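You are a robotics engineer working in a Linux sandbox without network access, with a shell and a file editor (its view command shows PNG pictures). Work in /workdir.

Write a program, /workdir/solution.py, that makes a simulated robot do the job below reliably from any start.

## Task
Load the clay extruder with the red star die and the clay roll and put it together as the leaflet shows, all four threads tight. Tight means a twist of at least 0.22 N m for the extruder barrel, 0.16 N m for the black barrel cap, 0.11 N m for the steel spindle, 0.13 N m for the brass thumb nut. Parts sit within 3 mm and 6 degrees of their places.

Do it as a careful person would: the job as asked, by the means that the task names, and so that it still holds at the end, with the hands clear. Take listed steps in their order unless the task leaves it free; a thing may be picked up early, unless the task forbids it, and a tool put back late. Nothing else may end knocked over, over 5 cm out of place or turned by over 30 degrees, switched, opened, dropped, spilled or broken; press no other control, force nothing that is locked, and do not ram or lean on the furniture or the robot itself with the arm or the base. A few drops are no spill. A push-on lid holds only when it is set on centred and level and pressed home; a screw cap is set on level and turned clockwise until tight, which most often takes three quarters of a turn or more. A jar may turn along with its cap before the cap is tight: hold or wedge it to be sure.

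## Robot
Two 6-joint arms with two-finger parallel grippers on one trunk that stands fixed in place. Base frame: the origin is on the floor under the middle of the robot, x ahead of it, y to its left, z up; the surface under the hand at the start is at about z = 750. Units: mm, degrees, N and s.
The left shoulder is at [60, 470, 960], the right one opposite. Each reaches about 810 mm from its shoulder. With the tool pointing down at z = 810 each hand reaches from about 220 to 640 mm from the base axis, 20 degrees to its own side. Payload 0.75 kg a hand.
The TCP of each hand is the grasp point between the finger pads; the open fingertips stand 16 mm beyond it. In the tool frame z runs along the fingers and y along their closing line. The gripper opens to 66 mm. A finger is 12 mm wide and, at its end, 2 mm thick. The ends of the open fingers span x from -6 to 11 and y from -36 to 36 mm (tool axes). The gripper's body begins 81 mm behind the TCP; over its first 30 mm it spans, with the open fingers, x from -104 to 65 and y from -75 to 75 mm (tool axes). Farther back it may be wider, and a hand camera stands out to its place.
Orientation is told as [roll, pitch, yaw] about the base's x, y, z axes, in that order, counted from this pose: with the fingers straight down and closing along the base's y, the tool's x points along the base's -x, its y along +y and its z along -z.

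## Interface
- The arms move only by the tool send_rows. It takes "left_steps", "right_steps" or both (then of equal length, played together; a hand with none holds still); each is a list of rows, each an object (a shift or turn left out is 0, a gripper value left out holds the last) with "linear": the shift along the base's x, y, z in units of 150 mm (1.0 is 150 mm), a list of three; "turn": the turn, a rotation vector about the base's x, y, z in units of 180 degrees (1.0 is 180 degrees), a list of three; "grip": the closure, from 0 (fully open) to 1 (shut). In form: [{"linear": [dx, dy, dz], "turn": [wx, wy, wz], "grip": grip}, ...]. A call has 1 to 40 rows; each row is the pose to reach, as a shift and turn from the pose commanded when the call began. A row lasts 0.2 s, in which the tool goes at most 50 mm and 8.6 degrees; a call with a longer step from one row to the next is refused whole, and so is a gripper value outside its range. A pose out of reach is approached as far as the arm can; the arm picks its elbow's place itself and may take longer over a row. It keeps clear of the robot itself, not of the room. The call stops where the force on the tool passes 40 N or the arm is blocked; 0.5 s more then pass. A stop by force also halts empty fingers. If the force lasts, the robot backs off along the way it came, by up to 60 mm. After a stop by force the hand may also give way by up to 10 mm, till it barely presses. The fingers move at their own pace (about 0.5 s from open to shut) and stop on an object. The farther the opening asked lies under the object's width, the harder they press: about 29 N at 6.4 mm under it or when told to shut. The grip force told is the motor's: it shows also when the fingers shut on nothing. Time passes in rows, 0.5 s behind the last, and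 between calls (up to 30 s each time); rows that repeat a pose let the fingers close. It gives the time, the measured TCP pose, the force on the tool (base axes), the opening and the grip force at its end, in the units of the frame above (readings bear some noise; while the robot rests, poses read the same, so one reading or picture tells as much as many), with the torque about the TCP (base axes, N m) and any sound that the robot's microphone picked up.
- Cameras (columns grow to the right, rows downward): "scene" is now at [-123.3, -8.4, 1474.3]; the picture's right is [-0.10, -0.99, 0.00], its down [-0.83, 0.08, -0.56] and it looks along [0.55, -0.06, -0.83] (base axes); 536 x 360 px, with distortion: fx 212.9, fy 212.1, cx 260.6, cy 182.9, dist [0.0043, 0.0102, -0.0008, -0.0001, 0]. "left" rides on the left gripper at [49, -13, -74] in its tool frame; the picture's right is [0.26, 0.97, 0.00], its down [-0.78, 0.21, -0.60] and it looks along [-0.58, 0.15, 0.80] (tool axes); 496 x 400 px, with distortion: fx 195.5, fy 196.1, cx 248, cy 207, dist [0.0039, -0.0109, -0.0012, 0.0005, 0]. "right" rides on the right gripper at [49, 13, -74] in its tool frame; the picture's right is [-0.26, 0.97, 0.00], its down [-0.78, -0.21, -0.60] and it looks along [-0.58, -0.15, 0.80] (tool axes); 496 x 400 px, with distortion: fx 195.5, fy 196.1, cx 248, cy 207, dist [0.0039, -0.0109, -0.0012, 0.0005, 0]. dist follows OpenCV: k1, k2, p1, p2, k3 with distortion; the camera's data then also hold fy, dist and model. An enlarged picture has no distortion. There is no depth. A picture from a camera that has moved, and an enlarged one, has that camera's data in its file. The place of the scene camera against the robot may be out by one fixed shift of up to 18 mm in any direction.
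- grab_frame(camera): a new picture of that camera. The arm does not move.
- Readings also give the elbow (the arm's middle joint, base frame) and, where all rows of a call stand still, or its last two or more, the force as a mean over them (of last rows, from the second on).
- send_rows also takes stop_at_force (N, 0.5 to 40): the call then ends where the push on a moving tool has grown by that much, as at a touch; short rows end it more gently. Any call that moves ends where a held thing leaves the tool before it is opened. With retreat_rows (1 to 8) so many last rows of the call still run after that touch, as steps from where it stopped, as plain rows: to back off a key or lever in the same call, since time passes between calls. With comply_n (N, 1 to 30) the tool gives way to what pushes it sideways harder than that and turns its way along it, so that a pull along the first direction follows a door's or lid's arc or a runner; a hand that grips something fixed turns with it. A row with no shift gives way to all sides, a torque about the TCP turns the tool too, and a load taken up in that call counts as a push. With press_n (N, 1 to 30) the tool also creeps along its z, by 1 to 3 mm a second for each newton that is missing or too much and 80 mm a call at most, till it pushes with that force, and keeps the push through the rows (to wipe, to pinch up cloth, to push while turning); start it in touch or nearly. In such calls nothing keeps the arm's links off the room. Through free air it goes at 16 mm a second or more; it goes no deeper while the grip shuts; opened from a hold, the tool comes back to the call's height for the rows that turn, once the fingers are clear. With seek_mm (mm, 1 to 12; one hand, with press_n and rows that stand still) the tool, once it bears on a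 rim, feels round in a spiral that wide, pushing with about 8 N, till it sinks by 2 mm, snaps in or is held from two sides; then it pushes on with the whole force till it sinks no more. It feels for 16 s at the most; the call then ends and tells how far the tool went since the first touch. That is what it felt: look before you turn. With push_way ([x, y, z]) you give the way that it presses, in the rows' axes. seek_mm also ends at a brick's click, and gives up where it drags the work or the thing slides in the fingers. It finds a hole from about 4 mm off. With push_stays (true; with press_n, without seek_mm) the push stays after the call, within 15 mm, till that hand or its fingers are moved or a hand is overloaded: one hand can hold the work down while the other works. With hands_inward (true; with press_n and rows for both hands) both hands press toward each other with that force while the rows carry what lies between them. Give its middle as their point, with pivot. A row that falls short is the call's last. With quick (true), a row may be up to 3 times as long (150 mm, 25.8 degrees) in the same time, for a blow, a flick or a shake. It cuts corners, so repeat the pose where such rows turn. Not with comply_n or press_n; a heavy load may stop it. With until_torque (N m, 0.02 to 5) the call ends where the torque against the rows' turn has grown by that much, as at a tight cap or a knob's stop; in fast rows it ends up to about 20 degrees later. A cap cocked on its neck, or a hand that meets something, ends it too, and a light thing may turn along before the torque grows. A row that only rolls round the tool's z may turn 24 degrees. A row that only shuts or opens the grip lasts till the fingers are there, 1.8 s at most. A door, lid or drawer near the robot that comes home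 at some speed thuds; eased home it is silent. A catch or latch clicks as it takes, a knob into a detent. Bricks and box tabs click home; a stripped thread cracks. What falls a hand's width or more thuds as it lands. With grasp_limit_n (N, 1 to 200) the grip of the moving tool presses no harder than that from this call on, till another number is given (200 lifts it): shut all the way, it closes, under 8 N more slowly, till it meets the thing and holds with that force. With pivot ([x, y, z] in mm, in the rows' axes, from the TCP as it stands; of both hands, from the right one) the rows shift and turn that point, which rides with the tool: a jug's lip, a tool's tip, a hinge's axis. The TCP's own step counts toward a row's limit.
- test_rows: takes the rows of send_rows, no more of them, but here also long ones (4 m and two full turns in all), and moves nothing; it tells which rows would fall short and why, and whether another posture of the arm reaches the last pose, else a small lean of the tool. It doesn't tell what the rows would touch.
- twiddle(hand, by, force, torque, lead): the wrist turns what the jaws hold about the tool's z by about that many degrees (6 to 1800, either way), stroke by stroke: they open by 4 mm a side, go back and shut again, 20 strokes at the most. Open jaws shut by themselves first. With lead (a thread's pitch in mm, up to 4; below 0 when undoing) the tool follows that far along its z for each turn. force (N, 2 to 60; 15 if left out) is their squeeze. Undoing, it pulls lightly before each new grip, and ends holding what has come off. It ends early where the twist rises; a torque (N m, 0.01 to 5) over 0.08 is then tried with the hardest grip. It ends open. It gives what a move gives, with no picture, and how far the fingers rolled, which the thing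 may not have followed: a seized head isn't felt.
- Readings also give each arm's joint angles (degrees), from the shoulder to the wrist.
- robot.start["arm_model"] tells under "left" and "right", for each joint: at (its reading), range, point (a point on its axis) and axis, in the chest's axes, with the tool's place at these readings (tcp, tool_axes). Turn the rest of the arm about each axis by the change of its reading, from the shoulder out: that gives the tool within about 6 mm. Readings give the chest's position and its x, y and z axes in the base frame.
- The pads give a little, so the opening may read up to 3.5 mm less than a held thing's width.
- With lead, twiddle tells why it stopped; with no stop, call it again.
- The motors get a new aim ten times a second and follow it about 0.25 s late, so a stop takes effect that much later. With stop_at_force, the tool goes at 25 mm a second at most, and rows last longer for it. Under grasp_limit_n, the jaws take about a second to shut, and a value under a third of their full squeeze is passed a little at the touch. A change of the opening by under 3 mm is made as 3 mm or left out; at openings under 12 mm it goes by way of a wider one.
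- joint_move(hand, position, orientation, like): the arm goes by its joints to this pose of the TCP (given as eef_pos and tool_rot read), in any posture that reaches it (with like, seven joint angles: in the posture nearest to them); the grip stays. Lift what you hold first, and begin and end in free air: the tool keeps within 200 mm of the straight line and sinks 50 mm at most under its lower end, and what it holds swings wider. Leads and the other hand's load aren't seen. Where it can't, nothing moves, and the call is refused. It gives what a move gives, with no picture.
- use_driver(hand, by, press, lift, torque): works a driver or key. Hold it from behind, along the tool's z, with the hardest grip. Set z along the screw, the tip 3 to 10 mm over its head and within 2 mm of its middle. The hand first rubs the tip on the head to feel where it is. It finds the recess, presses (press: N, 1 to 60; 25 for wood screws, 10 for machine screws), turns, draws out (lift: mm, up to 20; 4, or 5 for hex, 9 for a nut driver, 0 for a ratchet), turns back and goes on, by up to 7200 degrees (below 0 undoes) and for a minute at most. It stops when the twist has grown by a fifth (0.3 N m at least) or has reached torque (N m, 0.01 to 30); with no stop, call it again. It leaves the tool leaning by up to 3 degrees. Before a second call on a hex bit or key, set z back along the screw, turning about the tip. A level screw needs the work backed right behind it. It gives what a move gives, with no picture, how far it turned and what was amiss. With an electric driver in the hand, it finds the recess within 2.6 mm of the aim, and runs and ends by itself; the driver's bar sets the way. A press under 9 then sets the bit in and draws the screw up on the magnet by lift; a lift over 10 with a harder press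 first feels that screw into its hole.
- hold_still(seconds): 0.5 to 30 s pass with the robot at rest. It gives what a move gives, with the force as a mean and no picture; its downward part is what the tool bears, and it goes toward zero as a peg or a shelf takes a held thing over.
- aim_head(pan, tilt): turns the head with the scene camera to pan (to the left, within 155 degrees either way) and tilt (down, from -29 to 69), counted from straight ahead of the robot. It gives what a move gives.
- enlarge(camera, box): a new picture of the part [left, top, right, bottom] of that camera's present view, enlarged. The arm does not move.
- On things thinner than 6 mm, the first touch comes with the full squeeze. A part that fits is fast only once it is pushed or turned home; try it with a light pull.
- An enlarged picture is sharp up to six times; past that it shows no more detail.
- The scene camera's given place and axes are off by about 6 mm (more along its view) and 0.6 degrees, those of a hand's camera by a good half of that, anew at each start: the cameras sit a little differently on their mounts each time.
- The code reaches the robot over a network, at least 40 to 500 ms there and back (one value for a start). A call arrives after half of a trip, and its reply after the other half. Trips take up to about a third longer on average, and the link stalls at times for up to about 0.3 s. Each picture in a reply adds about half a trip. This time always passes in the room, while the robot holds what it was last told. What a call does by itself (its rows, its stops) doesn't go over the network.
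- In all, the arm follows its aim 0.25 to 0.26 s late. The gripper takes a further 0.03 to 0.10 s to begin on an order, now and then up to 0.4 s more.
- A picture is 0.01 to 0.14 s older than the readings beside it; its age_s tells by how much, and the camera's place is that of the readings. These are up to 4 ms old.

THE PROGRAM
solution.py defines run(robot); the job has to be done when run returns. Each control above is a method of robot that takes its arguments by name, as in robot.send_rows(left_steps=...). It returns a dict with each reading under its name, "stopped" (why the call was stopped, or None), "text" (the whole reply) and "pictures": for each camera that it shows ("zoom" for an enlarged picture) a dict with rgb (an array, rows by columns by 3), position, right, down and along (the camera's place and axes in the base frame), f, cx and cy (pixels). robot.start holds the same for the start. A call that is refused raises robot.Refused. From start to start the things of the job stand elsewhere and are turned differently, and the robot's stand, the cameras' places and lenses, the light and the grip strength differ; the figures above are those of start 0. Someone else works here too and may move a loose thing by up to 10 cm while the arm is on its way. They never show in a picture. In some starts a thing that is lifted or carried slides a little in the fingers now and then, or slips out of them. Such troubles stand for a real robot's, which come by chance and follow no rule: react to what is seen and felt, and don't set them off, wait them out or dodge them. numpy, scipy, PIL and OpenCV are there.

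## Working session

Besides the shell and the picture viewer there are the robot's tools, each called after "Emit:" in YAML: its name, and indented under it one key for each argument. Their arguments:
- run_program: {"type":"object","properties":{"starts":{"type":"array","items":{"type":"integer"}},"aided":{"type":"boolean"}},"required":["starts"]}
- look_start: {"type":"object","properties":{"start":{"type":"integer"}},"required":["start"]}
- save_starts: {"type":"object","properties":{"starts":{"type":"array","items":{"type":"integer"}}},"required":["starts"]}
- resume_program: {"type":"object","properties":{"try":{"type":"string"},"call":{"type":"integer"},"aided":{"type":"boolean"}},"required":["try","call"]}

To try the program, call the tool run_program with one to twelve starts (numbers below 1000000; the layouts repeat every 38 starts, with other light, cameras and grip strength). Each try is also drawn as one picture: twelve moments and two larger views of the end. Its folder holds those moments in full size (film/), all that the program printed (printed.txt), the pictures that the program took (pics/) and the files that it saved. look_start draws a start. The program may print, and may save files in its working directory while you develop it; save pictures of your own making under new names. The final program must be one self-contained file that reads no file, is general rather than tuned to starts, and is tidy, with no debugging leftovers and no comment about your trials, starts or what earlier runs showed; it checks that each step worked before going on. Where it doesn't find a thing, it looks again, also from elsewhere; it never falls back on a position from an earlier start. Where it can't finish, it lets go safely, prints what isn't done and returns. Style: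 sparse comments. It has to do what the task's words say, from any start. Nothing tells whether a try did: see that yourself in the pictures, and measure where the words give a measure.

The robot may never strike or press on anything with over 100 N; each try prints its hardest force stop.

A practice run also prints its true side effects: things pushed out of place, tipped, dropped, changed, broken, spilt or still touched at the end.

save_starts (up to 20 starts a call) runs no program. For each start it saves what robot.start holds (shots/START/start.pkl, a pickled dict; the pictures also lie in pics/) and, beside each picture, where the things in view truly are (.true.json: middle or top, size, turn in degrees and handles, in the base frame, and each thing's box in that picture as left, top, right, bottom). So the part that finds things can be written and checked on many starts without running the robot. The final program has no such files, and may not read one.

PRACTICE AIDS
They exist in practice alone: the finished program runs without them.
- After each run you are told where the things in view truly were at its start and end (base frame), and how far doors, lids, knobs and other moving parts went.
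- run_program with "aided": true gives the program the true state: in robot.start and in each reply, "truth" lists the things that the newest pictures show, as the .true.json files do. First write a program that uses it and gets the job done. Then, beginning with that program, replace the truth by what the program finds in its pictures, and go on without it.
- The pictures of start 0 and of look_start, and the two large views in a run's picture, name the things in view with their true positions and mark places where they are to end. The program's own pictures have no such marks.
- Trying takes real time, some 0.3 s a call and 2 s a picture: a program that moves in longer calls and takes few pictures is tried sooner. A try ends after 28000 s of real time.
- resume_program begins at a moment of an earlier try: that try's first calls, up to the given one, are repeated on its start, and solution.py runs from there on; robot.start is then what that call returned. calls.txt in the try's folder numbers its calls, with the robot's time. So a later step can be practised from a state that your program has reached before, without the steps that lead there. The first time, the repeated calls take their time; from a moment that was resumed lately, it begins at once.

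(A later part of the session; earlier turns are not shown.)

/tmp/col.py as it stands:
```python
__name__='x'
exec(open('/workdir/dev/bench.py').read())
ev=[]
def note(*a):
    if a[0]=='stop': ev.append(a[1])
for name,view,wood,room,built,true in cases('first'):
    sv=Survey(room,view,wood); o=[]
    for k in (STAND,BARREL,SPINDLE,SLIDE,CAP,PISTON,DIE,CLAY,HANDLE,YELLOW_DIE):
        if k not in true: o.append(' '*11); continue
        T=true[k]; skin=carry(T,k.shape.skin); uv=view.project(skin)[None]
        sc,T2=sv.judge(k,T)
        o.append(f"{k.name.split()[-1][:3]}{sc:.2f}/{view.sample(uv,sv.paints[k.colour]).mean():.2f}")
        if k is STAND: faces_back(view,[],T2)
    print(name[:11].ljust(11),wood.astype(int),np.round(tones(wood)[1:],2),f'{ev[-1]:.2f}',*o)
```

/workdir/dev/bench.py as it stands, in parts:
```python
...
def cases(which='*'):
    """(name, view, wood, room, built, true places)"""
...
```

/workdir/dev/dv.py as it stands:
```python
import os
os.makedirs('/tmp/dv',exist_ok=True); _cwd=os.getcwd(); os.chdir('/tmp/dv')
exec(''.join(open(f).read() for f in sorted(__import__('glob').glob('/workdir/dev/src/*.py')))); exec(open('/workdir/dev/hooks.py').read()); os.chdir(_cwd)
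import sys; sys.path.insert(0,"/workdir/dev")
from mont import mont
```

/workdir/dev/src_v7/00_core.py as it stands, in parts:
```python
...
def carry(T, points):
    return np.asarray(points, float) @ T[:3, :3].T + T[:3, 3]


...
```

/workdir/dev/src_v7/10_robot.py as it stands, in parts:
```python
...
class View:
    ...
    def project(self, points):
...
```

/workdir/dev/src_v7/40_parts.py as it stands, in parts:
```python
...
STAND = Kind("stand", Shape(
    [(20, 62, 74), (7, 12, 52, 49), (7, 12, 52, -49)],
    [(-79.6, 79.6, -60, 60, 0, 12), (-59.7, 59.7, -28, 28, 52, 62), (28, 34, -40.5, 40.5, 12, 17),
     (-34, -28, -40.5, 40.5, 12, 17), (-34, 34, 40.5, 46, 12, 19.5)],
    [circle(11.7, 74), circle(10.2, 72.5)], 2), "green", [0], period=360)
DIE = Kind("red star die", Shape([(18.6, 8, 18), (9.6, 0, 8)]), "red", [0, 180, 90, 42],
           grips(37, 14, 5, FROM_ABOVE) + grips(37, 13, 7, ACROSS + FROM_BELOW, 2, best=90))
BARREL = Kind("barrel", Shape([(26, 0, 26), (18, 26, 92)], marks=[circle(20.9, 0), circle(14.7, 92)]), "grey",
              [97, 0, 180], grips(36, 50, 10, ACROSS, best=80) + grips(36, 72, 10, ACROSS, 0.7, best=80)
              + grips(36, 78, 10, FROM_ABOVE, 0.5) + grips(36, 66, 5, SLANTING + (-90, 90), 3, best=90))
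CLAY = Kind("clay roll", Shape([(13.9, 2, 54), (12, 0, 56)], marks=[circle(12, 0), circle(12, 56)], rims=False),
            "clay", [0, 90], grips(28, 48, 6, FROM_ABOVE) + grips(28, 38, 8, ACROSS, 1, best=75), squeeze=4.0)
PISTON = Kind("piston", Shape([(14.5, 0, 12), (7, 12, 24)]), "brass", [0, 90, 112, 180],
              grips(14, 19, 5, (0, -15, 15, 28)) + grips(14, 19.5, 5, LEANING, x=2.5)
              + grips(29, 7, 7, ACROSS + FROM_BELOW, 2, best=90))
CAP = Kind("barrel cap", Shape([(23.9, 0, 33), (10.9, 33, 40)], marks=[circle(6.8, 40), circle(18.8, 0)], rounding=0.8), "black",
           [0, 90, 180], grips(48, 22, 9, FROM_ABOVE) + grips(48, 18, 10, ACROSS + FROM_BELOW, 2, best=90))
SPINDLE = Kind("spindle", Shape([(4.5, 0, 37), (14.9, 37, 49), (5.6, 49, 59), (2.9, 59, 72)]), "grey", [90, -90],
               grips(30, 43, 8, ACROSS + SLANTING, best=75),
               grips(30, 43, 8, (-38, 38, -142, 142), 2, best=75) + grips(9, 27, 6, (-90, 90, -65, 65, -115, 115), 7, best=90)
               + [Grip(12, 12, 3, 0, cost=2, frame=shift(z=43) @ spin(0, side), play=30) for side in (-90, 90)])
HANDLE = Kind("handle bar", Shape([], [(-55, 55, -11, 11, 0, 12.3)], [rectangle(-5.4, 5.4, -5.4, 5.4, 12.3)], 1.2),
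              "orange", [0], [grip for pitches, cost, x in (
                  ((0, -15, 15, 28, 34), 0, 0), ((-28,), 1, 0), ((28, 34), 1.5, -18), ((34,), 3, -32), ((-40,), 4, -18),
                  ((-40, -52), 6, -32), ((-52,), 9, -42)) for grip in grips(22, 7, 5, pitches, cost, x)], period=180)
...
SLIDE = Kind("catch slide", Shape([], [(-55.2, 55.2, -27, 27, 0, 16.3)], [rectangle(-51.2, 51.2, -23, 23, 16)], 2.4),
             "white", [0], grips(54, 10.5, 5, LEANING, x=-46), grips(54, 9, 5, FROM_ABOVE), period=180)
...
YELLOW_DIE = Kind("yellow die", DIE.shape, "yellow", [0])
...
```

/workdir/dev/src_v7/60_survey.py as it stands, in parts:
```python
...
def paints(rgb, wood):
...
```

```bash
cd /workdir/dev; cat src/20_board.py src/30_shapes.py
```

```text
# ---------------------------------------------------------------- the board as a map

def tones(rgb):
    """Log brightness of green, and the log ratios red/green and green/blue."""
    log = np.log(rgb.astype(np.float32) + 8)
    return log[..., 1], log[..., 0] - log[..., 1], log[..., 1] - log[..., 2]


def woody(rgb):
    light, red, yellow = tones(cv2.GaussianBlur(rgb, (0, 0), 0.8))
    return ((light > 3.8) & (red > 0.07) & (red < 0.5) & (yellow > 0.12) & (yellow < 0.75)
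            & (red < 1.1 * yellow + 0.05) & (red > 0.3 * yellow))


def erode(mask, size):
    return cv2.erode(mask.astype(np.uint8), np.ones((size, size), np.uint8)) > 0


def masked_blur(image, mask, sigma):
    mask = mask.astype(np.float32)
    return cv2.GaussianBlur(image * mask, (0, 0), sigma) / np.maximum(cv2.GaussianBlur(mask, (0, 0), sigma), 1e-3)


def grain(image, mask, sigma):
    """Band-passed texture of even contrast."""
    band = masked_blur(image, mask, sigma) - masked_blur(image, mask, 3 * sigma)
    weight = cv2.blur(mask.astype(np.float32), (31, 31))
    power = cv2.blur(band * band * mask, (31, 31)) / np.maximum(weight, 1e-3)
    return band / (np.sqrt(np.maximum(power, 0)) + 0.003)


def plane_grid(half, step, z):
    x, y = np.meshgrid(np.arange(-half[0], half[0] + 1e-6, step), np.arange(-half[1], half[1] + 1e-6, step),
                       indexing="ij")
    return np.stack([x, y, np.full_like(x, z)], -1)


class Board:
    """Finds the board, fixes the scene camera by its edges and keeps a top view of its grain."""

    CELL = 1.25

    def __init__(self, head):
        self.frame = self.find(head.wide())
        self.tiles = self.tiles_of(head)
        self.fit_edges(head)
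        local = plane_grid(BOARD_HALF + 50, self.CELL, 0.0)
        self.grid = carry(self.frame, local)
        self.top = np.zeros(local.shape, np.uint8)
        best = np.zeros(local.shape[:2])
        for tile in self.tiles:
            uv = tile.project(self.grid)
            better = tile.margin(uv) > best
            self.top[better], best[better] = tile.sample(uv)[better], tile.margin(uv)[better]
        self.bare = erode(woody(self.top) & (np.abs(local[..., :2]) < BOARD_HALF).all(-1), 3)

    def colour(self, view):
        seen = view.sample(view.project(self.grid[::4, ::4]))
        wood = woody(seen) & self.bare[::4, ::4]
        return np.median(seen[wood] if wood.sum() > 50 else self.top[self.bare], 0)

    def tiles_of(self, camera, wide=False):
        """Enlarged pictures of the board, or of the table round it too."""
        corners = block_corners(-130, 130, -143, 143, 0, 0)
        spots = itertools.product((-95, 95, 285)[:2 + wide], (-330, -110, 110, 330, -550, 550)[:4 + 2 * wide])
        tiles = [camera.close_up(carry(self.frame, corners + [x, y, 0])) for x, y in spots]
        return [tile for tile in tiles if tile is not None]

    @staticmethod
    def find(view):
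        best = (0.0, None)
        for yaw in np.arange(-20, 20.1, 1.0):
            frame = pose((480, 0, BOARD_Z), (0, 0, yaw))
            grid = carry(frame, plane_grid((380, 720), 4.0, 0.0))
            uv = view.project(grid)
            wood = (woody(view.sample(uv)) & (view.margin(uv) > 0)).astype(np.float32)
            inner, outer = (cv2.blur(wood, size, borderType=cv2.BORDER_CONSTANT) for size in ((201, 81), (211, 91)))
            score = 2 * inner - outer * 211 * 91 / (201 * 81)
            if score.max() > best[0]:
                best = (score.max(), pose(grid[np.unravel_index(score.argmax(), score.shape)], (0, 0, yaw)))
        if best[0] < 0.45:
            raise Trouble("the board is not to be seen")
        return best[1]

    def fit_edges(self, head):
        along = np.linspace(-0.97, 0.97, 100)
        local, outward = [], []
        for axis, sign in itertools.product((0, 1), (-1, 1)):
            normal = sign * np.eye(3)[axis]
            local += [normal * BOARD_HALF[axis] + np.eye(3)[1 - axis] * BOARD_HALF[1 - axis] * t for t in along]
            outward += [normal] * len(along)
        points, outward = carry(self.frame, local), np.array(outward) @ self.frame[:3, :3].T
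        for reach in (25.0, 6.0, 2.0):
            offsets = np.arange(-reach - 2, reach + 2, 0.2)
            found = []
            for tile in self.tiles:
                uv = tile.project(points[:, None] + outward[:, None] * offsets[:, None])
                seen = (tile.margin(uv) > 2).all(1)
                if seen.any():
                    rgb = tile.sample(uv[seen], tile.rgb.astype(np.float32))
                    fall = -gaussian_filter1d(rgb[..., 0] - 0.5 * rgb[..., 2], 2.5, axis=1, order=1)
                    offset = offsets[fall[:, 6:-6].argmax(1) + 6]
                    found.append(np.c_[points[seen] + outward[seen] * offset[:, None], points[seen], outward[seen]])
            found = np.concatenate(found)
            eye = self.tiles[0].eye

            def misfit(x):
                rays = (found[:, :3] - eye) @ pose(turn=x[:3])[:3, :3].T
                hits = eye + x[3:] + rays * (BOARD_Z - eye[2] - x[5]) / rays[:, 2:]
                return np.r_[np.sum((hits - found[:, 3:6]) * found[:, 6:], 1), x * 0.002]

            fit = least_squares(misfit, np.zeros(6), loss="cauchy", f_scale=reach / 10)
            head.correction = nudged(head.correction, fit.x[3:], fit.x[:3], about=eye)
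            for tile in self.tiles:
                tile.pose = head.camera_now()
        if np.median(np.abs(fit.fun)) > 0.6:
            raise Trouble("the board's edges do not fit")

    def ground_steps(self, field, points, mask, eye, cell):
        """How the field's values at the ground points change as the camera turns and shifts."""
        slope = np.stack([g[mask] / cell for g in np.gradient(field)], 1) @ self.frame[:2, :2].T
        rays = points[mask] - eye
        slope = np.c_[slope, -np.sum(slope * rays[:, :2], 1) / rays[:, 2]]
        return np.c_[np.cross(rays, slope) * np.pi / 180, slope]

    def pull_by_colour(self, view):
        points = self.grid[::3, ::3]
        wanted = tones(cv2.GaussianBlur(self.top, (0, 0), 1.5)[::3, ::3])[1:]
        lit = erode(cv2.GaussianBlur(view.rgb, (0, 0), 1).max(2) > 75, 5).astype(np.uint8)
        for sigma in (8, 8, 6, 6, 4, 4, 3, 3, 2, 2, 2):
            uv = view.project(points)
            mask = (view.margin(uv) > 2) & (view.sample(uv, lit) > 0)
            mask &= norm(points - view.eye) < 3 * (view.eye[2] - BOARD_Z)
            if mask.sum() < 300:
                return
            J, r = [], []
            for seen, known in zip(tones(view.sample(uv))[1:], wanted):
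                seen, known = masked_blur(seen, mask, sigma), masked_blur(known, mask, sigma)
                J.append(self.ground_steps((seen + known) / 2, points, mask, view.eye, 3 * self.CELL))
                r.append((seen - known)[mask] - np.median((seen - known)[mask]))
            J, r = np.concatenate(J), np.concatenate(r)
            weighted = J / (1 + (r / 0.06) ** 2)[:, None]
            H = weighted.T @ J
            H += np.diag([0, 0, 0, 1, 1, 1]) * 0.3 * np.trace(H[3:, 3:]) + 1e-9 * np.eye(6)
            x = np.linalg.solve(H, weighted.T @ r)
            view.pose = nudged(view.pose, x[3:], x[:3])

    def locate(self, view, rough):
        """Where a hand camera is, by the board's grain: (pose, weight matrix), or None."""
        guess = view.pose
        if rough:
            self.pull_by_colour(view)
        light = np.log(view.rgb.astype(np.float32).sum(2) + 10)
        known_light = np.log(self.top.astype(np.float32).sum(2) + 10)
        wood = erode(woody(view.rgb), 5).astype(np.uint8)
        near = norm(self.grid - view.eye) < min(450, 3.5 * (view.eye[2] - BOARD_Z))
        match, H = 0.0, None
        if near.sum() > 4000:
            rows, columns = (slice(index.min(), index.max() + 1) for index in np.nonzero(near))
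            points = self.grid[rows, columns]
            for sigma, rounds in ((2.2, 7 if rough else 3), (1.1, 6)):
                uv = view.project(points)
                mask = (view.margin(uv) > 3) & (view.sample(uv, wood) > 0) & (self.bare & near)[rows, columns]
                core = erode(mask, 5)
                if core.sum() < 3000:
                    match = 0.0
                    break
                known = grain(known_light[rows, columns], mask, sigma)
                for _ in range(rounds):
                    seen = grain(view.sample(view.project(points), light), mask, sigma)
                    J = self.ground_steps((seen + known) / 2, points, core, view.eye, self.CELL)
                    r = (seen - known)[core]
                    weighted = J / (1 + (r / 0.6) ** 2)[:, None]
                    H = weighted.T @ J + 1e-6 * np.eye(6)
                    x = 1.5 * np.linalg.solve(H, weighted.T @ r)
                    view.pose = nudged(view.pose, x[3:], x[:3])
                match = np.corrcoef(seen[core], known[core])[0, 1]
        found, view.pose = view.pose, guess
        if not match > 0.6:
            return None
        spread = 12 * np.linalg.inv(H) + np.diag([0.04, 0.04, 0.04, 0.15, 0.15, 0.15]) ** 2
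        return found, np.linalg.cholesky(np.linalg.inv(spread)).T


# ---------------------------------------------------------------- shapes and their edges in pictures

def circle(radius, z, count=None, x=0.0):
    count = count or int(np.clip(radius * 2.4, 16, 48))
    a = np.linspace(0, 2 * np.pi, count, endpoint=False)
    step = 2 * np.pi * radius / count
    return np.c_[x + radius * np.cos(a), radius * np.sin(a), np.full(count, z), -step * np.sin(a), step * np.cos(a), 0 * a]


def segment(a, b, step=3.0):
    a, b = np.array(a, float), np.array(b, float)
    count = int(np.clip(norm(b - a) / step, 4, 20))
    return np.c_[a + np.outer((np.arange(count) + 0.5) / count, b - a), np.tile((b - a) / count, (count, 1))]


def rectangle(x0, x1, y0, y1, z):
    corners = [(x0, y0, z), (x1, y0, z), (x1, y1, z), (x0, y1, z)]
    return np.concatenate([segment(corners[k - 1], corners[k]) for k in range(4)])


class Solid:
    """A union of convex pieces, each given by its corner points."""

    def __init__(self, pieces):
        self.pieces = [np.array(piece, float) for piece in pieces]
        planes = [np.unique(ConvexHull(piece).equations.round(5), axis=0) for piece in self.pieces]
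        self.starts = np.cumsum([0] + [len(p) for p in planes[:-1]])
        self.planes = np.concatenate(planes)
        self.corners = np.concatenate(self.pieces)
        self.middle = (self.corners.min(0) + self.corners.max(0)) / 2
        self.radius = norm(self.corners - self.middle).max()

    def gap(self, points):
        """A lower bound of each point's distance; negative inside."""
        heights = points @ self.planes[:, :3].T + self.planes[:, 3]
        return np.maximum.reduceat(heights, self.starts, axis=-1).min(-1)

    def hides(self, points, eye, grow=-0.15):
        near, far = (p @ self.planes[:, :3].T + self.planes[:, 3] - grow for p in (points, eye))
        cut = near / np.where(near == far, 1e-9, near - far)
        enter = np.maximum.reduceat(np.where(near > 0, np.where(far > 0, 2, cut), 0), self.starts, axis=-1)
        leave = np.minimum.reduceat(np.where(far > 0, cut, 1), self.starts, axis=-1)
        return (enter < leave).any(-1)


def drum_corners(radius, low, high, x=0.0):
    return np.r_[circle(radius, low, 20, x), circle(radius, high, 20, x)][:, :3]


def block_corners(*limits):
    return np.array(list(itertools.product(limits[:2], limits[2:4], limits[4:])), float)


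class Shape(Solid):
    """Drums (radius, low, high, x) and blocks (x0, x1, y0, y1, z0, z1), with further edges drawn on them."""

    def __init__(self, drums=(), blocks=(), marks=(), rounding=0.0, rims=True):
        self.drums = [tuple(drum) + (0.0,) * (4 - len(drum)) for drum in drums]
        super().__init__([drum_corners(*drum) for drum in self.drums] + [block_corners(*b) for b in blocks])
        lines = [(edges, 0 * UP, 0 * UP) for edges in marks]
        for radius, low, high, x in self.drums if rims else ():
            for z, face in ((low, -UP), (high, UP)):
                lines.append((circle(radius, z, x=x), circle(radius, 0)[:, :3] / radius, face))
        for limits in np.reshape(blocks, (-1, 3, 2)) if rims else ():
            for axis, i, j in itertools.product(range(3), (0, 1), (0, 1)):
                along, one, other = np.roll(np.eye(3), -axis, 0)
                corner = one * limits[:, i] + other * limits[:, j]
                ends = [corner + along * limits[:, k] for k in (0, 1)]
                lines.append((segment(*ends), one * (2 * i - 1), other * (2 * j - 1)))
        self.edges = np.concatenate([edges for edges, _, _ in lines])
        self.faces = np.concatenate([np.stack(np.broadcast_arrays(edges[:, :3], a, b)[1:], 1) for edges, a, b in lines])
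        beyond = self.edges[:, None, :3] + 0.5 * self.faces - 0.4 * self.faces[:, ::-1]
        self.faces *= rounding * (self.gap(beyond) > 0).all(1)[:, None, None]
        self.skin = self.spread_points(0.8)

    def spread_points(self, inset, step=4.0):
        """Points just under the surface."""
        low, high = self.corners.min(0), self.corners.max(0)
        step = max(step, self.radius / 11)
        axes = [np.linspace(a + inset, b - inset, int((b - a) / step) + 2) for a, b in zip(low, high)]
        points = np.stack(np.meshgrid(*axes), -1).reshape(-1, 3)
        gap = self.gap(points)
        return points[(gap < -inset / 2) & (gap > -step)]

    def outline(self, eye):
        """The edge points that can be seen from there, with their directions."""
        facing = np.einsum("nij,nj->ni", self.faces, eye - self.edges[:, :3])
        shares = unit(np.where((facing > 0).all(1, keepdims=True), 1.0, np.abs(facing[:, ::-1])))
        edges, insets = [self.edges], [np.einsum("ni,nij->nj", shares - 1, self.faces)]
        for radius, low, high, x in self.drums:
            d = eye[:2] - [x, 0]
            if norm(d) > radius + 1:
                for a in np.arctan2(d[1], d[0]) + np.array([-1, 1]) * np.arccos(radius / norm(d)):
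                    foot = [x + radius * np.cos(a), radius * np.sin(a)]
                    edges.append(segment(foot + [low], foot + [high]))
                    insets.append(0 * edges[-1][:, :3])
        edges, insets = np.concatenate(edges), np.concatenate(insets)
        return np.c_[edges[:, :3] + insets, edges[:, 3:]][~self.hides(edges[:, :3], eye)]


def detail(whole, shape):
    """A piece of a larger solid, to be fitted by itself."""
    shape.hides = whole.hides
    return shape


def tapered_square(*levels):
    """Corners and edges of a post with these (half width, height)."""
    rings = [[(x * half, y * half, z) for x, y in ((1, 1), (-1, 1), (-1, -1), (1, -1))] for half, z in levels]
    edges = [segment(ring[k - 1], ring[k], 1.2) for ring in rings for k in range(4)]
    edges += [segment(a, b, 1.0) for low, high in zip(rings, rings[1:]) for a, b in zip(low, high)]
    return np.reshape(rings, (-1, 3)), edges


def in_sight(view, points, screens):
    """Which points are in the picture and not behind one of the screens, each a solid and its pose."""
    free = (view.margin(view.project(points)) > 3) & ((points - view.eye) @ view.pose[:3, 2] > 5)
    for solid, T in screens:
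        if free.any():
            back = inv(T)
            free[free] = ~solid.hides(carry(back, points[free]), carry(back, view.eye), grow=0.8)
    return free


def drawn(shape, T, view, screens=()):
    """Visible edge points in the shape's frame, their pixels, the edges' normals there and their shares of the whole."""
    edges = shape.outline(carry(inv(T), view.eye))
    edges = edges[in_sight(view, carry(T, edges[:, :3]), screens)]
    uv = view.project(carry(T, edges[:, :3]))
    along = view.project(carry(T, edges[:, :3] + 0.02 * edges[:, 3:])) - uv
    return edges[:, :3], uv, unit(along)[:, ::-1] * [1, -1], norm(along) / max(norm(along).sum(), 1e-9)


def pixels_per_mm(view, points):
    return view.focal[0] / np.maximum((points - view.eye) @ view.pose[:3, 2], 10)


def shading(view):
    """Brightness and colour channels in which a step of 1 is a clear edge."""
    if not hasattr(view, "shading"):
        log = np.log(cv2.GaussianBlur(view.rgb.astype(np.float32), (0, 0), 0.7) + 25)
        view.shading = np.dstack([5 * log.mean(2), 9 * (log[..., 0] - log[..., 1]), 7 * (log[..., 1] - log[..., 2])])
    return view.shading


def nearest_edges(view, uv, normals, reach, length):
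    """Offset along each normal to the likeliest edge, and that edge's strength between 0 and 1."""
    offsets = np.arange(-np.ceil(reach) - 5, np.ceil(reach) + 5.1, 0.5)
    line = uv[:, None] + normals[:, None] * offsets[:, None]
    aside = length * normals[:, None, ::-1] * [1, -1]
    halves = [sum(view.sample(line + k * way * aside, shading(view)) for k in (0.35, 1)) / 2 for way in (1, -1)]
    sharp, soft = (gaussian_filter1d(halves, s, axis=2, order=1, mode="nearest") for s in (1.4, 7.0))
    step = 9 * np.sqrt(np.maximum((sharp - 0.7 * soft).prod(0).sum(-1), 0))
    middle, before, after = step[:, 1:-1], step[:, :-2], step[:, 2:]
    strength = middle / (middle + 0.5) * ((middle >= before) & (middle >= after)) * (np.abs(offsets[1:-1]) <= reach)
    best = (strength * np.exp(-0.7 * (offsets[1:-1] / reach) ** 2)).argmax(1)
    b, m, a, s = (v[np.arange(len(uv)), best] for v in (before, middle, after, strength))
    return offsets[1:-1][best] + 0.25 * np.clip((b - a) / np.minimum(b - 2 * m + a, -1e-6), -1, 1), s


def fit_shape(shape, T, view, screens, spread, reaches, axes=np.eye(3)):
    """Fits a pose to edges; spread holds the prior's turns and shifts along the axes.

    Gives the share of the visible edges that the picture bears out, also in the worst direction, and the pose."""
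    prior, basis = T, np.kron(np.eye(2), axes)
    H = basis / np.square(spread) @ basis.T
    for reach in reaches:
        points, uv, normals, shares = drawn(shape, T, view, screens)
        if len(points) < 8:
            return 0.0, T
        scales = pixels_per_mm(view, carry(T, points))
        scale = min(np.median(scales), 6.0)
        zoom, pixels = np.maximum(scales / scale, 0.8), max(reach * scale, 1.5)
        offset, strength = nearest_edges(view, uv, normals * zoom[:, None], pixels, np.clip(scale, 1.2, 4))
        target, noise = np.sum(uv * normals, 1) + offset * zoom, pixels * zoom / 3
        for _ in range(4):
            centre, world = carry(T, shape.middle), carry(T, points)
            uv = view.project(world)
            slope = np.stack([np.sum((view.project(world + 0.1 * d) - uv) * normals, 1) for d in np.eye(3)], 1) * 10
            J, r = np.c_[np.cross(world - centre, slope) * np.pi / 180, slope], target - np.sum(uv * normals, 1)
            weighted = J * (strength / (1 + (r / noise) ** 2) ** 2 / (2 * noise) ** 2)[:, None]
            back = np.r_[turn_between(T, prior), carry(prior, shape.middle) - centre]
            x = np.linalg.solve(H + weighted.T @ J, H @ back + weighted.T @ r)
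            T = nudged(T, x[3:], x[:3], centre)
    hits = np.clip(2.6 * strength - 0.35, 0, 1) * (np.abs(r) < 2.6 * noise)
    borne, every, few = (normals.T * hits * shares) @ normals, (normals.T * shares) @ normals, np.eye(2) / len(hits)
    worst = np.linalg.eigvals(np.linalg.solve(every + few, borne + hits @ shares * few)).real.min()
    return (hits @ shares + worst) / 2, T


def pooled(field, stride, pad):
    size = (stride + 1) | 1
    field = cv2.GaussianBlur(cv2.dilate(field, np.ones((size, size), np.uint8)), (0, 0), 0.4 * stride)
    return np.pad(field[::stride, ::stride], pad)


def edge_fields(view):
    """Edge strength in eight directions."""
    if not hasattr(view, "fields"):
        sharp = 0.6 * (shading(view) - 0.7 * cv2.GaussianBlur(shading(view), (0, 0), 3.5))
        gx, gy = cv2.Sobel(sharp, -1, 1, 0), cv2.Sobel(sharp, -1, 0, 1)
        xx, xy, yy = ((a * b).sum(2) for a, b in ((gx, gx), (gx, gy), (gy, gy)))
        step, angle = np.sqrt(xx + yy), np.arctan2(2 * xy, xx - yy)
        strength = step ** 2 / (step ** 2 + 0.16) * (step > 0.75 * cv2.dilate(step, np.ones((5, 5), np.uint8)))
        view.fields = [(strength * np.maximum(np.cos(angle - k * np.pi / 4), 0) ** 3).astype(np.float32)
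                       for k in range(8)]
    return view.fields


def search(shape, poses, view, screens, span, step, paint=None, across=UP):
    """Slides each pose's outline over the picture. Gives (score, pose moved square to `across`), best first."""
    scale = pixels_per_mm(view, carry(poses[0], shape.middle))
    stride = max(int(round(step * scale)), 1)
    cells = int(span * scale / stride) + 1
    fields = [pooled(field, stride, cells + 1) for field in edge_fields(view)]
    fields = [field - 0.7 * cv2.blur(field, (13, 13)) for field in fields]
    if paint is not None:
        fields.append(np.pad(cv2.blur(paint, (stride, stride))[::stride, ::stride], cells + 1))
    windows = np.lib.stride_tricks.sliding_window_view(np.array(fields), (2 * cells + 1,) * 2, axis=(1, 2))

    def around(layers, uv):
        column, row = np.round(uv / stride).astype(int).T + 1
        return windows[layers, row, column]

    found = []
    for T in poses:
        _, uv, normals, shares = drawn(shape, T, view, screens)
        if len(uv) < 12:
            continue
        ways = np.round(np.arctan2(normals[:, 1], normals[:, 0]) * 8 / np.pi).astype(int) % 8
        score = np.tensordot(shares, around(ways, uv), 1)
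        if paint is not None:
            skin = carry(T, shape.skin[::len(shape.skin) // 90 + 1])
            score = score + 0.4 * around(8, np.clip(view.project(skin), 0, view.size - 1)).mean(0)
        moved = (np.array(np.unravel_index(score.argmax(), score.shape))[::-1] - cells) * stride
        middle = carry(T, shape.middle)
        ray = view.ray(view.project(middle) + moved)
        found.append((score.max(), pose(view.eye + ray * ((middle - view.eye) @ across) / (ray @ across) - middle) @ T))
    return sorted(found, key=lambda pair: -pair[0])


class Look:
    """A picture and the solids that hide things in it. Poses are sought square to `across` and fitted along the axes."""

    def __init__(self, view, screens, across=UP, axes=np.eye(3)):
        self.view, self.screens, self.across, self.axes = view, screens, across, axes

    def fit(self, shape, T, spread, reaches=(2.5, 1.5, 0.8, 0.45)):
        return fit_shape(shape, T, self.view, self.screens, spread, reaches, self.axes)

    def find(self, shape, guesses, span, spread):
        """(support, pose) of the best fit within span of a guess; the first guess is favoured."""
        found = [T for some in (guesses[:1], guesses[1:]) if some for _, T in search(
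            shape, some, self.view, self.screens, span, 0.6, across=self.across)[:min(4 + len(some) // 8, 16)]]
        fits = [self.fit(shape, T, spread) for T in found + guesses[:1]]
        fits = [(support * min(len(drawn(shape, T, self.view, self.screens)[0]) / 30, 1) ** 0.5, T) for support, T in fits]

        def merit(fit):
            moved = norm(carry(fit[1], shape.middle) - carry(guesses[0], shape.middle))
            return fit[0] - min(0.008 * (moved + norm(turn_between(guesses[0], fit[1]))), 0.1)

        return max(fits, key=merit)
```

```bash
cd /workdir/dev; python3 /tmp/col.py 2>&1 | awk '{print}' | cut -c1-190 | head -70
```

```text
012_start0  [211 165 110] [0.24 0.38] 0.35 sta0.84/0.88 bar0.89/0.87 spi0.36/0.70 sli0.88/0.89 cap0.89/0.70 pis0.67/0.93 die0.96/1.00 rol1.00/1.00 bar0.99/0.97 die0.98/1.00
012_start1  [202 159 105] [0.23 0.39] 0.35 sta0.84/0.87 bar0.89/0.82 spi0.24/0.39 sli0.74/0.86 cap0.89/0.70 pis0.82/0.99 die0.98/0.99 rol0.98/0.98 bar0.86/0.96 die0.98/1.00
012_start11 [208 157  98] [0.27 0.44] 0.32 sta0.76/0.84 bar0.79/0.70 spi0.76/0.55 sli0.69/0.81 cap0.82/0.64 pis0.86/1.00 die1.00/0.89 rol0.98/0.98 bar0.68/0.68 die0.98/0.99
012_start13 [208 165 112] [0.22 0.37] 0.33 sta0.89/0.86 bar0.78/0.73 spi0.89/0.71 sli1.00/0.88 cap0.89/0.71 pis0.93/0.99 die1.00/0.85 rol0.98/0.99 bar0.87/0.98 die1.00/1.00
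012_start16 [183 139  91] [0.26 0.4 ] 0.35 sta0.85/0.87 bar0.95/0.74 spi0.92/0.78 sli0.72/0.81 cap0.86/0.69 pis0.85/0.99 die0.97/0.99 rol0.98/0.95 bar0.95/0.98 die0.95/1.00
012_start18 [211 163 108] [0.25 0.39] 0.39 sta0.67/0.64 bar0.77/0.80 spi0.69/0.78 sli0.71/0.78 cap0.85/0.78 pis0.59/0.50 die1.00/0.91 rol0.92/0.69 bar0.69/0.82 die0.98/0.99
012_start2  [203 161 104] [0.22 0.41] 0.33 sta0.88/0.87 bar0.92/0.74 spi0.84/0.80 sli0.67/0.79 cap0.88/0.73 pis0.81/0.99 die1.00/0.87 rol0.98/0.96 bar0.70/0.94 die0.98/1.00
012_start3  [183 148 100] [0.2  0.37] 0.34 sta0.85/0.86 bar0.89/0.78 spi0.78/0.64 sli0.96/0.82 cap0.51/0.32 pis0.88/0.99 die0.98/0.77 rol0.95/0.97 bar0.99/0.96 die0.98/1.00
012_start4  [233 177 114] [0.26 0.42] 0.34 sta0.88/0.87 bar0.59/0.43 spi0.44/0.56 sli0.92/0.82 cap0.85/0.69 pis0.75/0.90 die1.00/0.81 rol0.85/0.65 bar0.74/0.96 die0.85/0.99
012_start7  [198 156 105] [0.23 0.37] 0.13 sta0.90/0.88 bar0.90/0.79 spi0.80/0.57 sli0.68/0.94 cap0.92/0.76 pis0.91/0.99 die0.98/0.94 rol0.96/0.95 bar0.88/0.93 die0.98/1.00
012_start8  [239 196 132] [0.19 0.38] 0.34 sta0.85/0.84 bar0.83/0.81 spi0.29/0.54 sli0.67/0.85 cap0.58/0.75 pis0.83/0.85 die1.00/0.86 rol0.96/0.84 bar0.75/0.91 die0.98/1.00
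012_start9  [203 163 118] [0.21 0.31] 0.34 sta0.83/0.87 bar0.77/0.69 spi0.78/0.64 sli0.59/0.86 cap0.71/0.64 pis0.88/1.00 die0.98/0.84 rol0.96/0.97 bar0.71/0.92 die1.00/1.00
030_start6/ [175 141  94] [0.21 0.38] 0.34 sta0.86/0.87 bar0.84/0.89 spi0.82/0.88 sli0.93/0.87 cap0.83/0.77 pis1.00/1.00 die1.00/0.81 rol0.97/0.99 bar0.95/0.95 die1.00/1.00
031_start11 [208 157  98] [0.27 0.44] 0.31 sta0.75/0.84 bar0.79/0.70 spi0.76/0.55 sli0.70/0.81 cap0.84/0.64 pis0.85/1.00 die1.00/0.89 rol0.98/0.98 bar0.70/0.69 die1.00/0.99
031_start2/ [204 162 105] [0.22 0.41] 0.34 sta0.89/0.87 bar0.91/0.74 spi0.88/0.80 sli0.67/0.79 cap0.88/0.73 pis0.80/0.99 die1.00/0.88 rol1.00/0.95 bar0.70/0.95 die0.98/1.00
031_start6/ [175 141  94] [0.21 0.38] 0.34 sta0.86/0.87 bar0.84/0.89 spi0.82/0.88 sli0.93/0.87 cap0.83/0.77 pis1.00/1.00 die1.00/0.81 rol0.97/0.99 bar0.95/0.95 die1.00/1.00
032_start1/ [202 159 105] [0.23 0.39] 0.35 sta0.85/0.87 bar0.87/0.83 spi0.29/0.40 sli0.73/0.85 cap0.84/0.69 pis0.84/0.99 die0.97/1.00 rol0.96/0.98 bar0.86/0.96 die1.00/1.00
032_start2/ [204 161 105] [0.23 0.4 ] 0.33 sta0.89/0.87 bar0.92/0.75 spi0.81/0.79 sli0.68/0.78 cap0.88/0.74 pis0.81/1.00 die1.00/0.88 rol0.95/0.95 bar0.72/0.96 die0.98/1.00
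032_start6/ [177 143  96] [0.2  0.37] 0.34 sta0.86/0.87 bar0.85/0.88 spi0.84/0.88 sli0.96/0.88 cap0.81/0.78 pis0.94/1.00 die1.00/0.81 rol0.97/0.98 bar0.96/0.95 die0.99/1.00
032_start8/ [239 196 132] [0.19 0.38] 0.34 sta0.84/0.85 bar0.84/0.81 spi0.31/0.54 sli0.67/0.84 cap0.60/0.75 pis0.87/0.99 die1.00/0.85 rol0.96/0.84 bar0.74/0.90 die0.98/1.00
033_start0/ [211 166 111] [0.23 0.38] 0.35 sta0.84/0.88 bar0.90/0.87 spi0.35/0.69 sli0.88/0.89 cap0.89/0.71 pis0.68/0.93 die0.96/0.99 rol1.00/1.00 bar0.99/0.98 die0.98/1.00
033_start1/ [203 160 106] [0.23 0.39] 0.35 sta0.84/0.87 bar0.89/0.82 spi0.25/0.39 sli0.74/0.84 cap0.87/0.70 pis0.85/0.99 die0.98/0.99 rol0.98/0.98 bar0.86/0.97 die0.98/1.00
033_start11 [207 156  98] [0.27 0.44] 0.31 sta0.74/0.84 bar0.77/0.71 spi0.75/0.51 sli0.73/0.80 cap0.81/0.61 pis0.85/1.00 die1.00/0.89 rol1.00/0.98 bar0.70/0.72 die1.00/0.99
033_start2/ [204 161 105] [0.23 0.4 ] 0.34 sta0.89/0.87 bar0.92/0.74 spi0.86/0.78 sli0.69/0.78 cap0.87/0.73 pis0.85/0.99 die1.00/0.87 rol0.98/0.94 bar0.72/0.96 die0.98/1.00
033_start6/ [177 143  96] [0.2  0.37] 0.34 sta0.86/0.87 bar0.86/0.88 spi0.84/0.88 sli0.96/0.88 cap0.82/0.78 pis0.96/1.00 die1.00/0.81 rol0.98/0.98 bar0.96/0.94 die0.99/1.00
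033_start8/ [239 196 132] [0.19 0.38] 0.35 sta0.85/0.85 bar0.84/0.82 spi0.29/0.53 sli0.67/0.84 cap0.58/0.75 pis0.85/0.87 die1.00/0.86 rol0.96/0.83 bar0.77/0.90 die0.98/1.00
034_start0/ [211 166 111] [0.23 0.38] 0.35 sta0.84/0.87 bar0.89/0.87 spi0.37/0.69 sli0.89/0.89 cap0.89/0.71 pis0.68/0.93 die0.96/0.99 rol1.00/1.00 bar0.99/0.98 die0.98/1.00
034_start1/ [203 160 106] [0.23 0.39] 0.34 sta0.85/0.88 bar0.90/0.81 spi0.28/0.40 sli0.74/0.85 cap0.84/0.68 pis0.84/0.99 die0.97/1.00 rol0.96/0.98 bar0.87/0.96 die0.98/1.00
034_start11 [207 156  98] [0.27 0.44] 0.31 sta0.74/0.84 bar0.77/0.71 spi0.75/0.51 sli0.73/0.80 cap0.81/0.61 pis0.85/1.00 die1.00/0.89 rol1.00/0.98 bar0.70/0.72 die1.00/0.99
034_start12 [208 176 122] [0.16 0.35] 0.34 sta0.86/0.86 bar0.66/0.61 spi0.69/0.69 sli0.68/0.77 cap0.86/0.77 pis0.84/1.00 die0.98/0.81 rol0.98/0.99 bar0.54/0.35 die1.00/1.00
034_start16 [183 138  90] [0.27 0.4 ] 0.34 sta0.84/0.87 bar0.95/0.72 spi0.88/0.77 sli0.72/0.81 cap0.82/0.70 pis0.86/0.99 die0.93/0.99 rol0.96/0.97 bar0.96/0.98 die0.97/1.00
034_start2/ [204 161 105] [0.23 0.4 ] 0.34 sta0.89/0.88 bar0.92/0.74 spi0.84/0.78 sli0.69/0.78 cap0.88/0.73 pis0.85/0.99 die1.00/0.87 rol0.98/0.94 bar0.72/0.96 die0.98/1.00
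034_start3/ [184 148 100] [0.21 0.37] 0.34 sta0.85/0.86 bar0.88/0.78 spi0.77/0.66 sli0.97/0.80 cap0.50/0.29 pis0.86/1.00 die0.98/0.76 rol0.93/0.98 bar1.00/0.97 die0.95/1.00
034_start4/ [233 177 114] [0.26 0.42] 0.34 sta0.85/0.87 bar0.60/0.44 spi0.45/0.54 sli0.92/0.82 cap0.82/0.66 pis0.69/0.91 die1.00/0.81 rol0.83/0.61 bar0.76/0.95 die0.83/0.99
034_start5/ [174 136  94] [0.23 0.34] 0.35 sta0.85/0.85 bar0.88/0.83 spi0.73/0.67 sli0.99/0.79 cap0.89/0.78 pis0.93/0.97 die0.98/0.79 rol0.98/0.99 bar0.73/0.95 die0.97/1.00
034_start6/ [175 141  94] [0.21 0.38] 0.34 sta0.85/0.87 bar0.85/0.90 spi0.82/0.88 sli0.93/0.87 cap0.83/0.77 pis1.00/1.00 die1.00/0.81 rol0.97/0.99 bar0.95/0.96 die1.00/1.00
034_start7/ [200 158 107] [0.23 0.37] 0.14 sta0.90/0.88 bar0.92/0.79 spi0.66/0.57 sli0.68/0.94 cap0.93/0.75 pis0.94/0.99 die1.00/0.93 rol0.96/0.96 bar0.91/0.93 die0.98/1.00
034_start8/ [239 196 132] [0.19 0.38] 0.35 sta0.86/0.84 bar0.85/0.81 spi0.32/0.53 sli0.67/0.84 cap0.60/0.75 pis0.84/0.86 die1.00/0.87 rol0.96/0.83 bar0.75/0.91 die0.98/1.00
035_start0/ [211 166 111] [0.23 0.38] 0.35 sta0.84/0.87 bar0.89/0.87 spi0.37/0.69 sli0.90/0.89 cap0.90/0.71 pis0.67/0.93 die0.96/0.99 rol1.00/1.00 bar0.99/0.98 die0.98/1.00
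035_start10 [180 146  99] [0.2  0.36] 0.35 sta0.86/0.88 bar0.86/0.81 spi0.65/0.74 sli0.66/0.78 cap0.88/0.71 pis0.58/0.92 die1.00/0.93 rol0.95/0.97 bar0.79/0.94 die0.98/1.00
035_start13 [209 165 112] [0.23 0.37] 0.33 sta0.89/0.86 bar0.77/0.72 spi0.90/0.71 sli1.00/0.88 cap0.86/0.70 pis0.95/0.99 die1.00/0.85 rol0.98/0.99 bar0.87/0.98 die1.00/1.00
035_start16 [183 138  90] [0.27 0.4 ] 0.34 sta0.84/0.87 bar0.95/0.72 spi0.88/0.76 sli0.72/0.81 cap0.81/0.69 pis0.84/0.99 die0.93/0.99 rol0.96/0.97 bar0.96/0.98 die0.98/1.00
035_start17 [165 131  89] [0.22 0.36] 0.34 sta0.93/0.88 bar0.68/0.85 spi0.57/0.55 sli0.80/0.81 cap0.93/0.75 pis0.93/0.99 die0.98/0.87 rol0.97/0.96 bar0.95/0.94 die0.98/1.00
035_start18 [212 164 108] [0.25 0.39] 0.39 sta0.67/0.63 bar0.76/0.80 spi0.70/0.80 sli0.71/0.78 cap0.86/0.78 pis0.59/0.50 die1.00/0.91 rol0.95/0.71 bar0.69/0.78 die0.98/0.98
035_start19 [195 153 104] [0.23 0.36] 0.34 sta0.86/0.88 bar0.78/0.78 spi0.74/0.80 sli0.91/0.84 cap0.83/0.64 pis0.96/0.97 die0.98/0.77 rol0.89/0.93 bar0.70/0.98 die0.98/1.00
035_start4/ [233 177 114] [0.26 0.42] 0.34 sta0.88/0.87 bar0.59/0.43 spi0.44/0.56 sli0.92/0.82 cap0.85/0.68 pis0.76/0.90 die1.00/0.81 rol0.85/0.65 bar0.76/0.96 die0.85/0.99
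035_start5/ [174 136  94] [0.23 0.34] 0.35 sta0.85/0.85 bar0.89/0.83 spi0.73/0.67 sli0.99/0.79 cap0.88/0.78 pis0.93/0.97 die0.98/0.79 rol0.98/1.00 bar0.73/0.95 die0.97/1.00
035_start6/ [175 141  94] [0.21 0.38] 0.34 sta0.86/0.87 bar0.83/0.90 spi0.82/0.87 sli0.93/0.87 cap0.83/0.77 pis1.00/1.00 die1.00/0.81 rol0.97/0.99 bar0.95/0.96 die1.00/1.00
035_start7/ [200 158 107] [0.23 0.37] 0.14 sta0.89/0.88 bar0.92/0.79 spi0.62/0.57 sli0.68/0.94 cap0.93/0.76 pis0.94/0.99 die1.00/0.93 rol0.96/0.96 bar0.91/0.93 die0.98/1.00
035_start9/ [204 163 118] [0.21 0.31] 0.34 sta0.84/0.87 bar0.77/0.69 spi0.76/0.64 sli0.59/0.86 cap0.70/0.62 pis0.88/1.00 die0.98/0.84 rol0.96/0.98 bar0.73/0.92 die1.00/1.00
036_start1/ [203 160 106] [0.23 0.39] 0.35 sta0.85/0.87 bar0.89/0.81 spi0.24/0.39 sli0.74/0.84 cap0.88/0.70 pis0.85/0.99 die0.98/0.99 rol0.98/0.98 bar0.86/0.97 die0.98/1.00
036_start11 [207 156  98] [0.27 0.44] 0.31 sta0.72/0.84 bar0.75/0.71 spi0.74/0.53 sli0.68/0.80 cap0.83/0.61 pis0.89/1.00 die1.00/0.90 rol0.98/0.98 bar0.72/0.73 die1.00/0.99
036_start12 [208 176 122] [0.16 0.35] 0.34 sta0.86/0.87 bar0.65/0.60 spi0.71/0.69 sli0.68/0.77 cap0.85/0.78 pis0.90/1.00 die0.98/0.80 rol0.98/0.99 bar0.55/0.38 die0.98/1.00
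036_start14 [199 159 111] [0.21 0.34] 0.34 sta0.84/0.87 bar0.93/0.82 spi0.77/0.68 sli1.00/0.84 cap0.91/0.76 pis0.80/0.99 die1.00/0.89 rol0.93/0.97 bar0.94/0.78 die0.98/1.00
036_start16 [186 141  92] [0.26 0.4 ] 0.34 sta0.85/0.87 bar0.95/0.73 spi0.88/0.75 sli0.72/0.81 cap0.81/0.68 pis0.81/0.99 die0.94/0.99 rol0.95/0.94 bar0.96/0.98 die0.97/1.00
036_start18 [213 165 108] [0.24 0.4 ] 0.39 sta0.66/0.62 bar0.78/0.81 spi0.70/0.80 sli0.71/0.78 cap0.85/0.78 pis0.56/0.50 die1.00/0.91 rol0.98/0.74 bar0.72/0.68 die0.99/0.98
036_start2/ [204 162 105] [0.22 0.41] 0.34 sta0.89/0.87 bar0.92/0.74 spi0.86/0.78 sli0.67/0.78 cap0.89/0.75 pis0.84/0.98 die1.00/0.88 rol0.98/0.96 bar0.73/0.95 die0.98/1.00
036_start3/ [184 148 100] [0.21 0.37] 0.34 sta0.85/0.86 bar0.87/0.78 spi0.77/0.66 sli0.98/0.80 cap0.50/0.29 pis0.86/1.00 die0.98/0.76 rol0.93/0.97 bar1.00/0.97 die0.96/1.00
036_start4/ [233 177 114] [0.26 0.42] 0.34 sta0.85/0.87 bar0.61/0.44 spi0.44/0.54 sli0.92/0.82 cap0.82/0.66 pis0.69/0.91 die1.00/0.81 rol0.84/0.61 bar0.76/0.95 die0.84/0.99
036_start7/ [200 158 107] [0.23 0.37] 0.14 sta0.88/0.88 bar0.91/0.79 spi0.65/0.57 sli0.68/0.94 cap0.92/0.75 pis0.94/0.99 die0.95/0.93 rol0.93/0.96 bar0.89/0.92 die0.98/1.00
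036_start8/ [239 196 132] [0.19 0.38] 0.35 sta0.85/0.85 bar0.84/0.81 spi0.29/0.53 sli0.67/0.84 cap0.59/0.75 pis0.84/0.88 die1.00/0.86 rol0.96/0.83 bar0.74/0.90 die0.98/1.00
036_start9/ [202 162 117] [0.21 0.31] 0.35 sta0.84/0.87 bar0.78/0.69 spi0.70/0.65 sli0.59/0.85 cap0.71/0.64 pis0.82/1.00 die0.96/0.85 rol0.95/0.98 bar0.71/0.92 die0.98/1.00
037_start38 [195 152 101] [0.24 0.38] 0.30 sta0.86/0.80 bar0.85/0.86 spi0.34/0.69 sli0.75/0.88 cap0.92/0.77 pis0.67/0.95 die0.98/1.00 rol1.00/1.00 bar0.82/0.96 die1.00/1.00
037_start43 [201 158 106] [0.23 0.38] 0.33 sta0.86/0.86 bar0.82/0.84 spi0.77/0.69 sli0.83/0.78 cap0.89/0.72 pis0.95/0.94 die1.00/0.82 rol0.98/0.96 bar0.88/0.87 die1.00/1.00
037_start44 [174 137  93] [0.23 0.36] 0.33 sta0.88/0.84 bar0.90/0.87 spi0.84/0.86 sli0.90/0.83 cap0.78/0.70 pis0.88/0.99 die1.00/0.82 rol0.98/0.95 bar0.96/0.78 die1.00/1.00
037_start45 [178 145 100] [0.2  0.35] 0.41 sta0.85/0.86 bar0.89/0.73 spi0.76/0.55 sli0.64/0.86 cap0.90/0.74 pis0.94/0.99 die0.96/0.91 rol0.93/0.91 bar0.98/0.93 die1.00/1.00
037_start47 [195 150  98] [0.25 0.4 ] 0.35 sta0.77/0.68 bar0.72/0.69 spi0.78/0.66 sli0.97/0.87 cap0.79/0.76 pis0.84/0.99 die1.00/0.86 rol0.95/0.99 bar0.83/0.91 die1.00/1.00
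037_start48 [190 154 105] [0.2  0.36] 0.33 sta0.87/0.88 bar0.86/0.82 spi0.62/0.73 sli0.67/0.77 cap0.92/0.74 pis0.59/0.93 die1.00/0.93 rol0.98/0.96 bar0.75/0.95 die1.00/1.00
037_start51 [169 126  83] [0.28 0.39] 0.34 sta0.87/0.87 bar0.77/0.72 spi0.91/0.72 sli1.00/0.89 cap0.86/0.69 pis0.85/1.00 die0.95/0.84 rol1.00/0.96 bar0.96/0.98 die1.00/1.00
037_start53 [205 160 101] [0.24 0.43] 0.34 sta0.86/0.87 bar0.87/0.75 spi0.81/0.72 sli0.66/0.87 cap0.84/0.69 pis0.91/0.95 die1.00/0.78 rol1.00/0.94 bar0.74/0.52 die0.98/1.00
```

```bash
cd /workdir/dev; cat > /tmp/gl.py <<'E'
__name__='x'
exec(open('/workdir/dev/bench.py').read())
import sys
want=sys.argv[1:]
rows=[]
for name,view,wood,room,built,true in cases('first'):
    if name.split('/')[0] not in want: continue
    P=paints(view.rgb,wood); ims=[];ms=[]
    for k in (STAND,BARREL,SPINDLE,SLIDE,CAP,PISTON,DIE,CLAY,HANDLE,YELLOW_DIE):
        if k not in true: continue
        c=view.project(carry(true[k],k.shape.middle)).astype(int); r=int(k.shape.radius*1.3+8)
        M=np.float32([[60/r,0,60-c[0]*60/r],[0,60/r,60-c[1]*60/r]])
        ims.append(cv2.warpAffine(view.rgb,M,(120,120))); ms.append(cv2.warpAffine(np.dstack([P[k.colour]*255]*3).astype(np.uint8),M,(120,120)))
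    rows+=[np.hstack(ims),np.hstack(ms)]
cv2.imwrite('/tmp/m1.png',np.vstack(rows)[...,::-1])
E
python3 /tmp/gl.py 037_start57 036_start4 036_start18 036_start3; ls /workdir/shots | tr '\n' ' '
```

```text
0 1 10 11 12 13 14 15 16 17 18 19 2 3 4 5 6 7 8 9 
```

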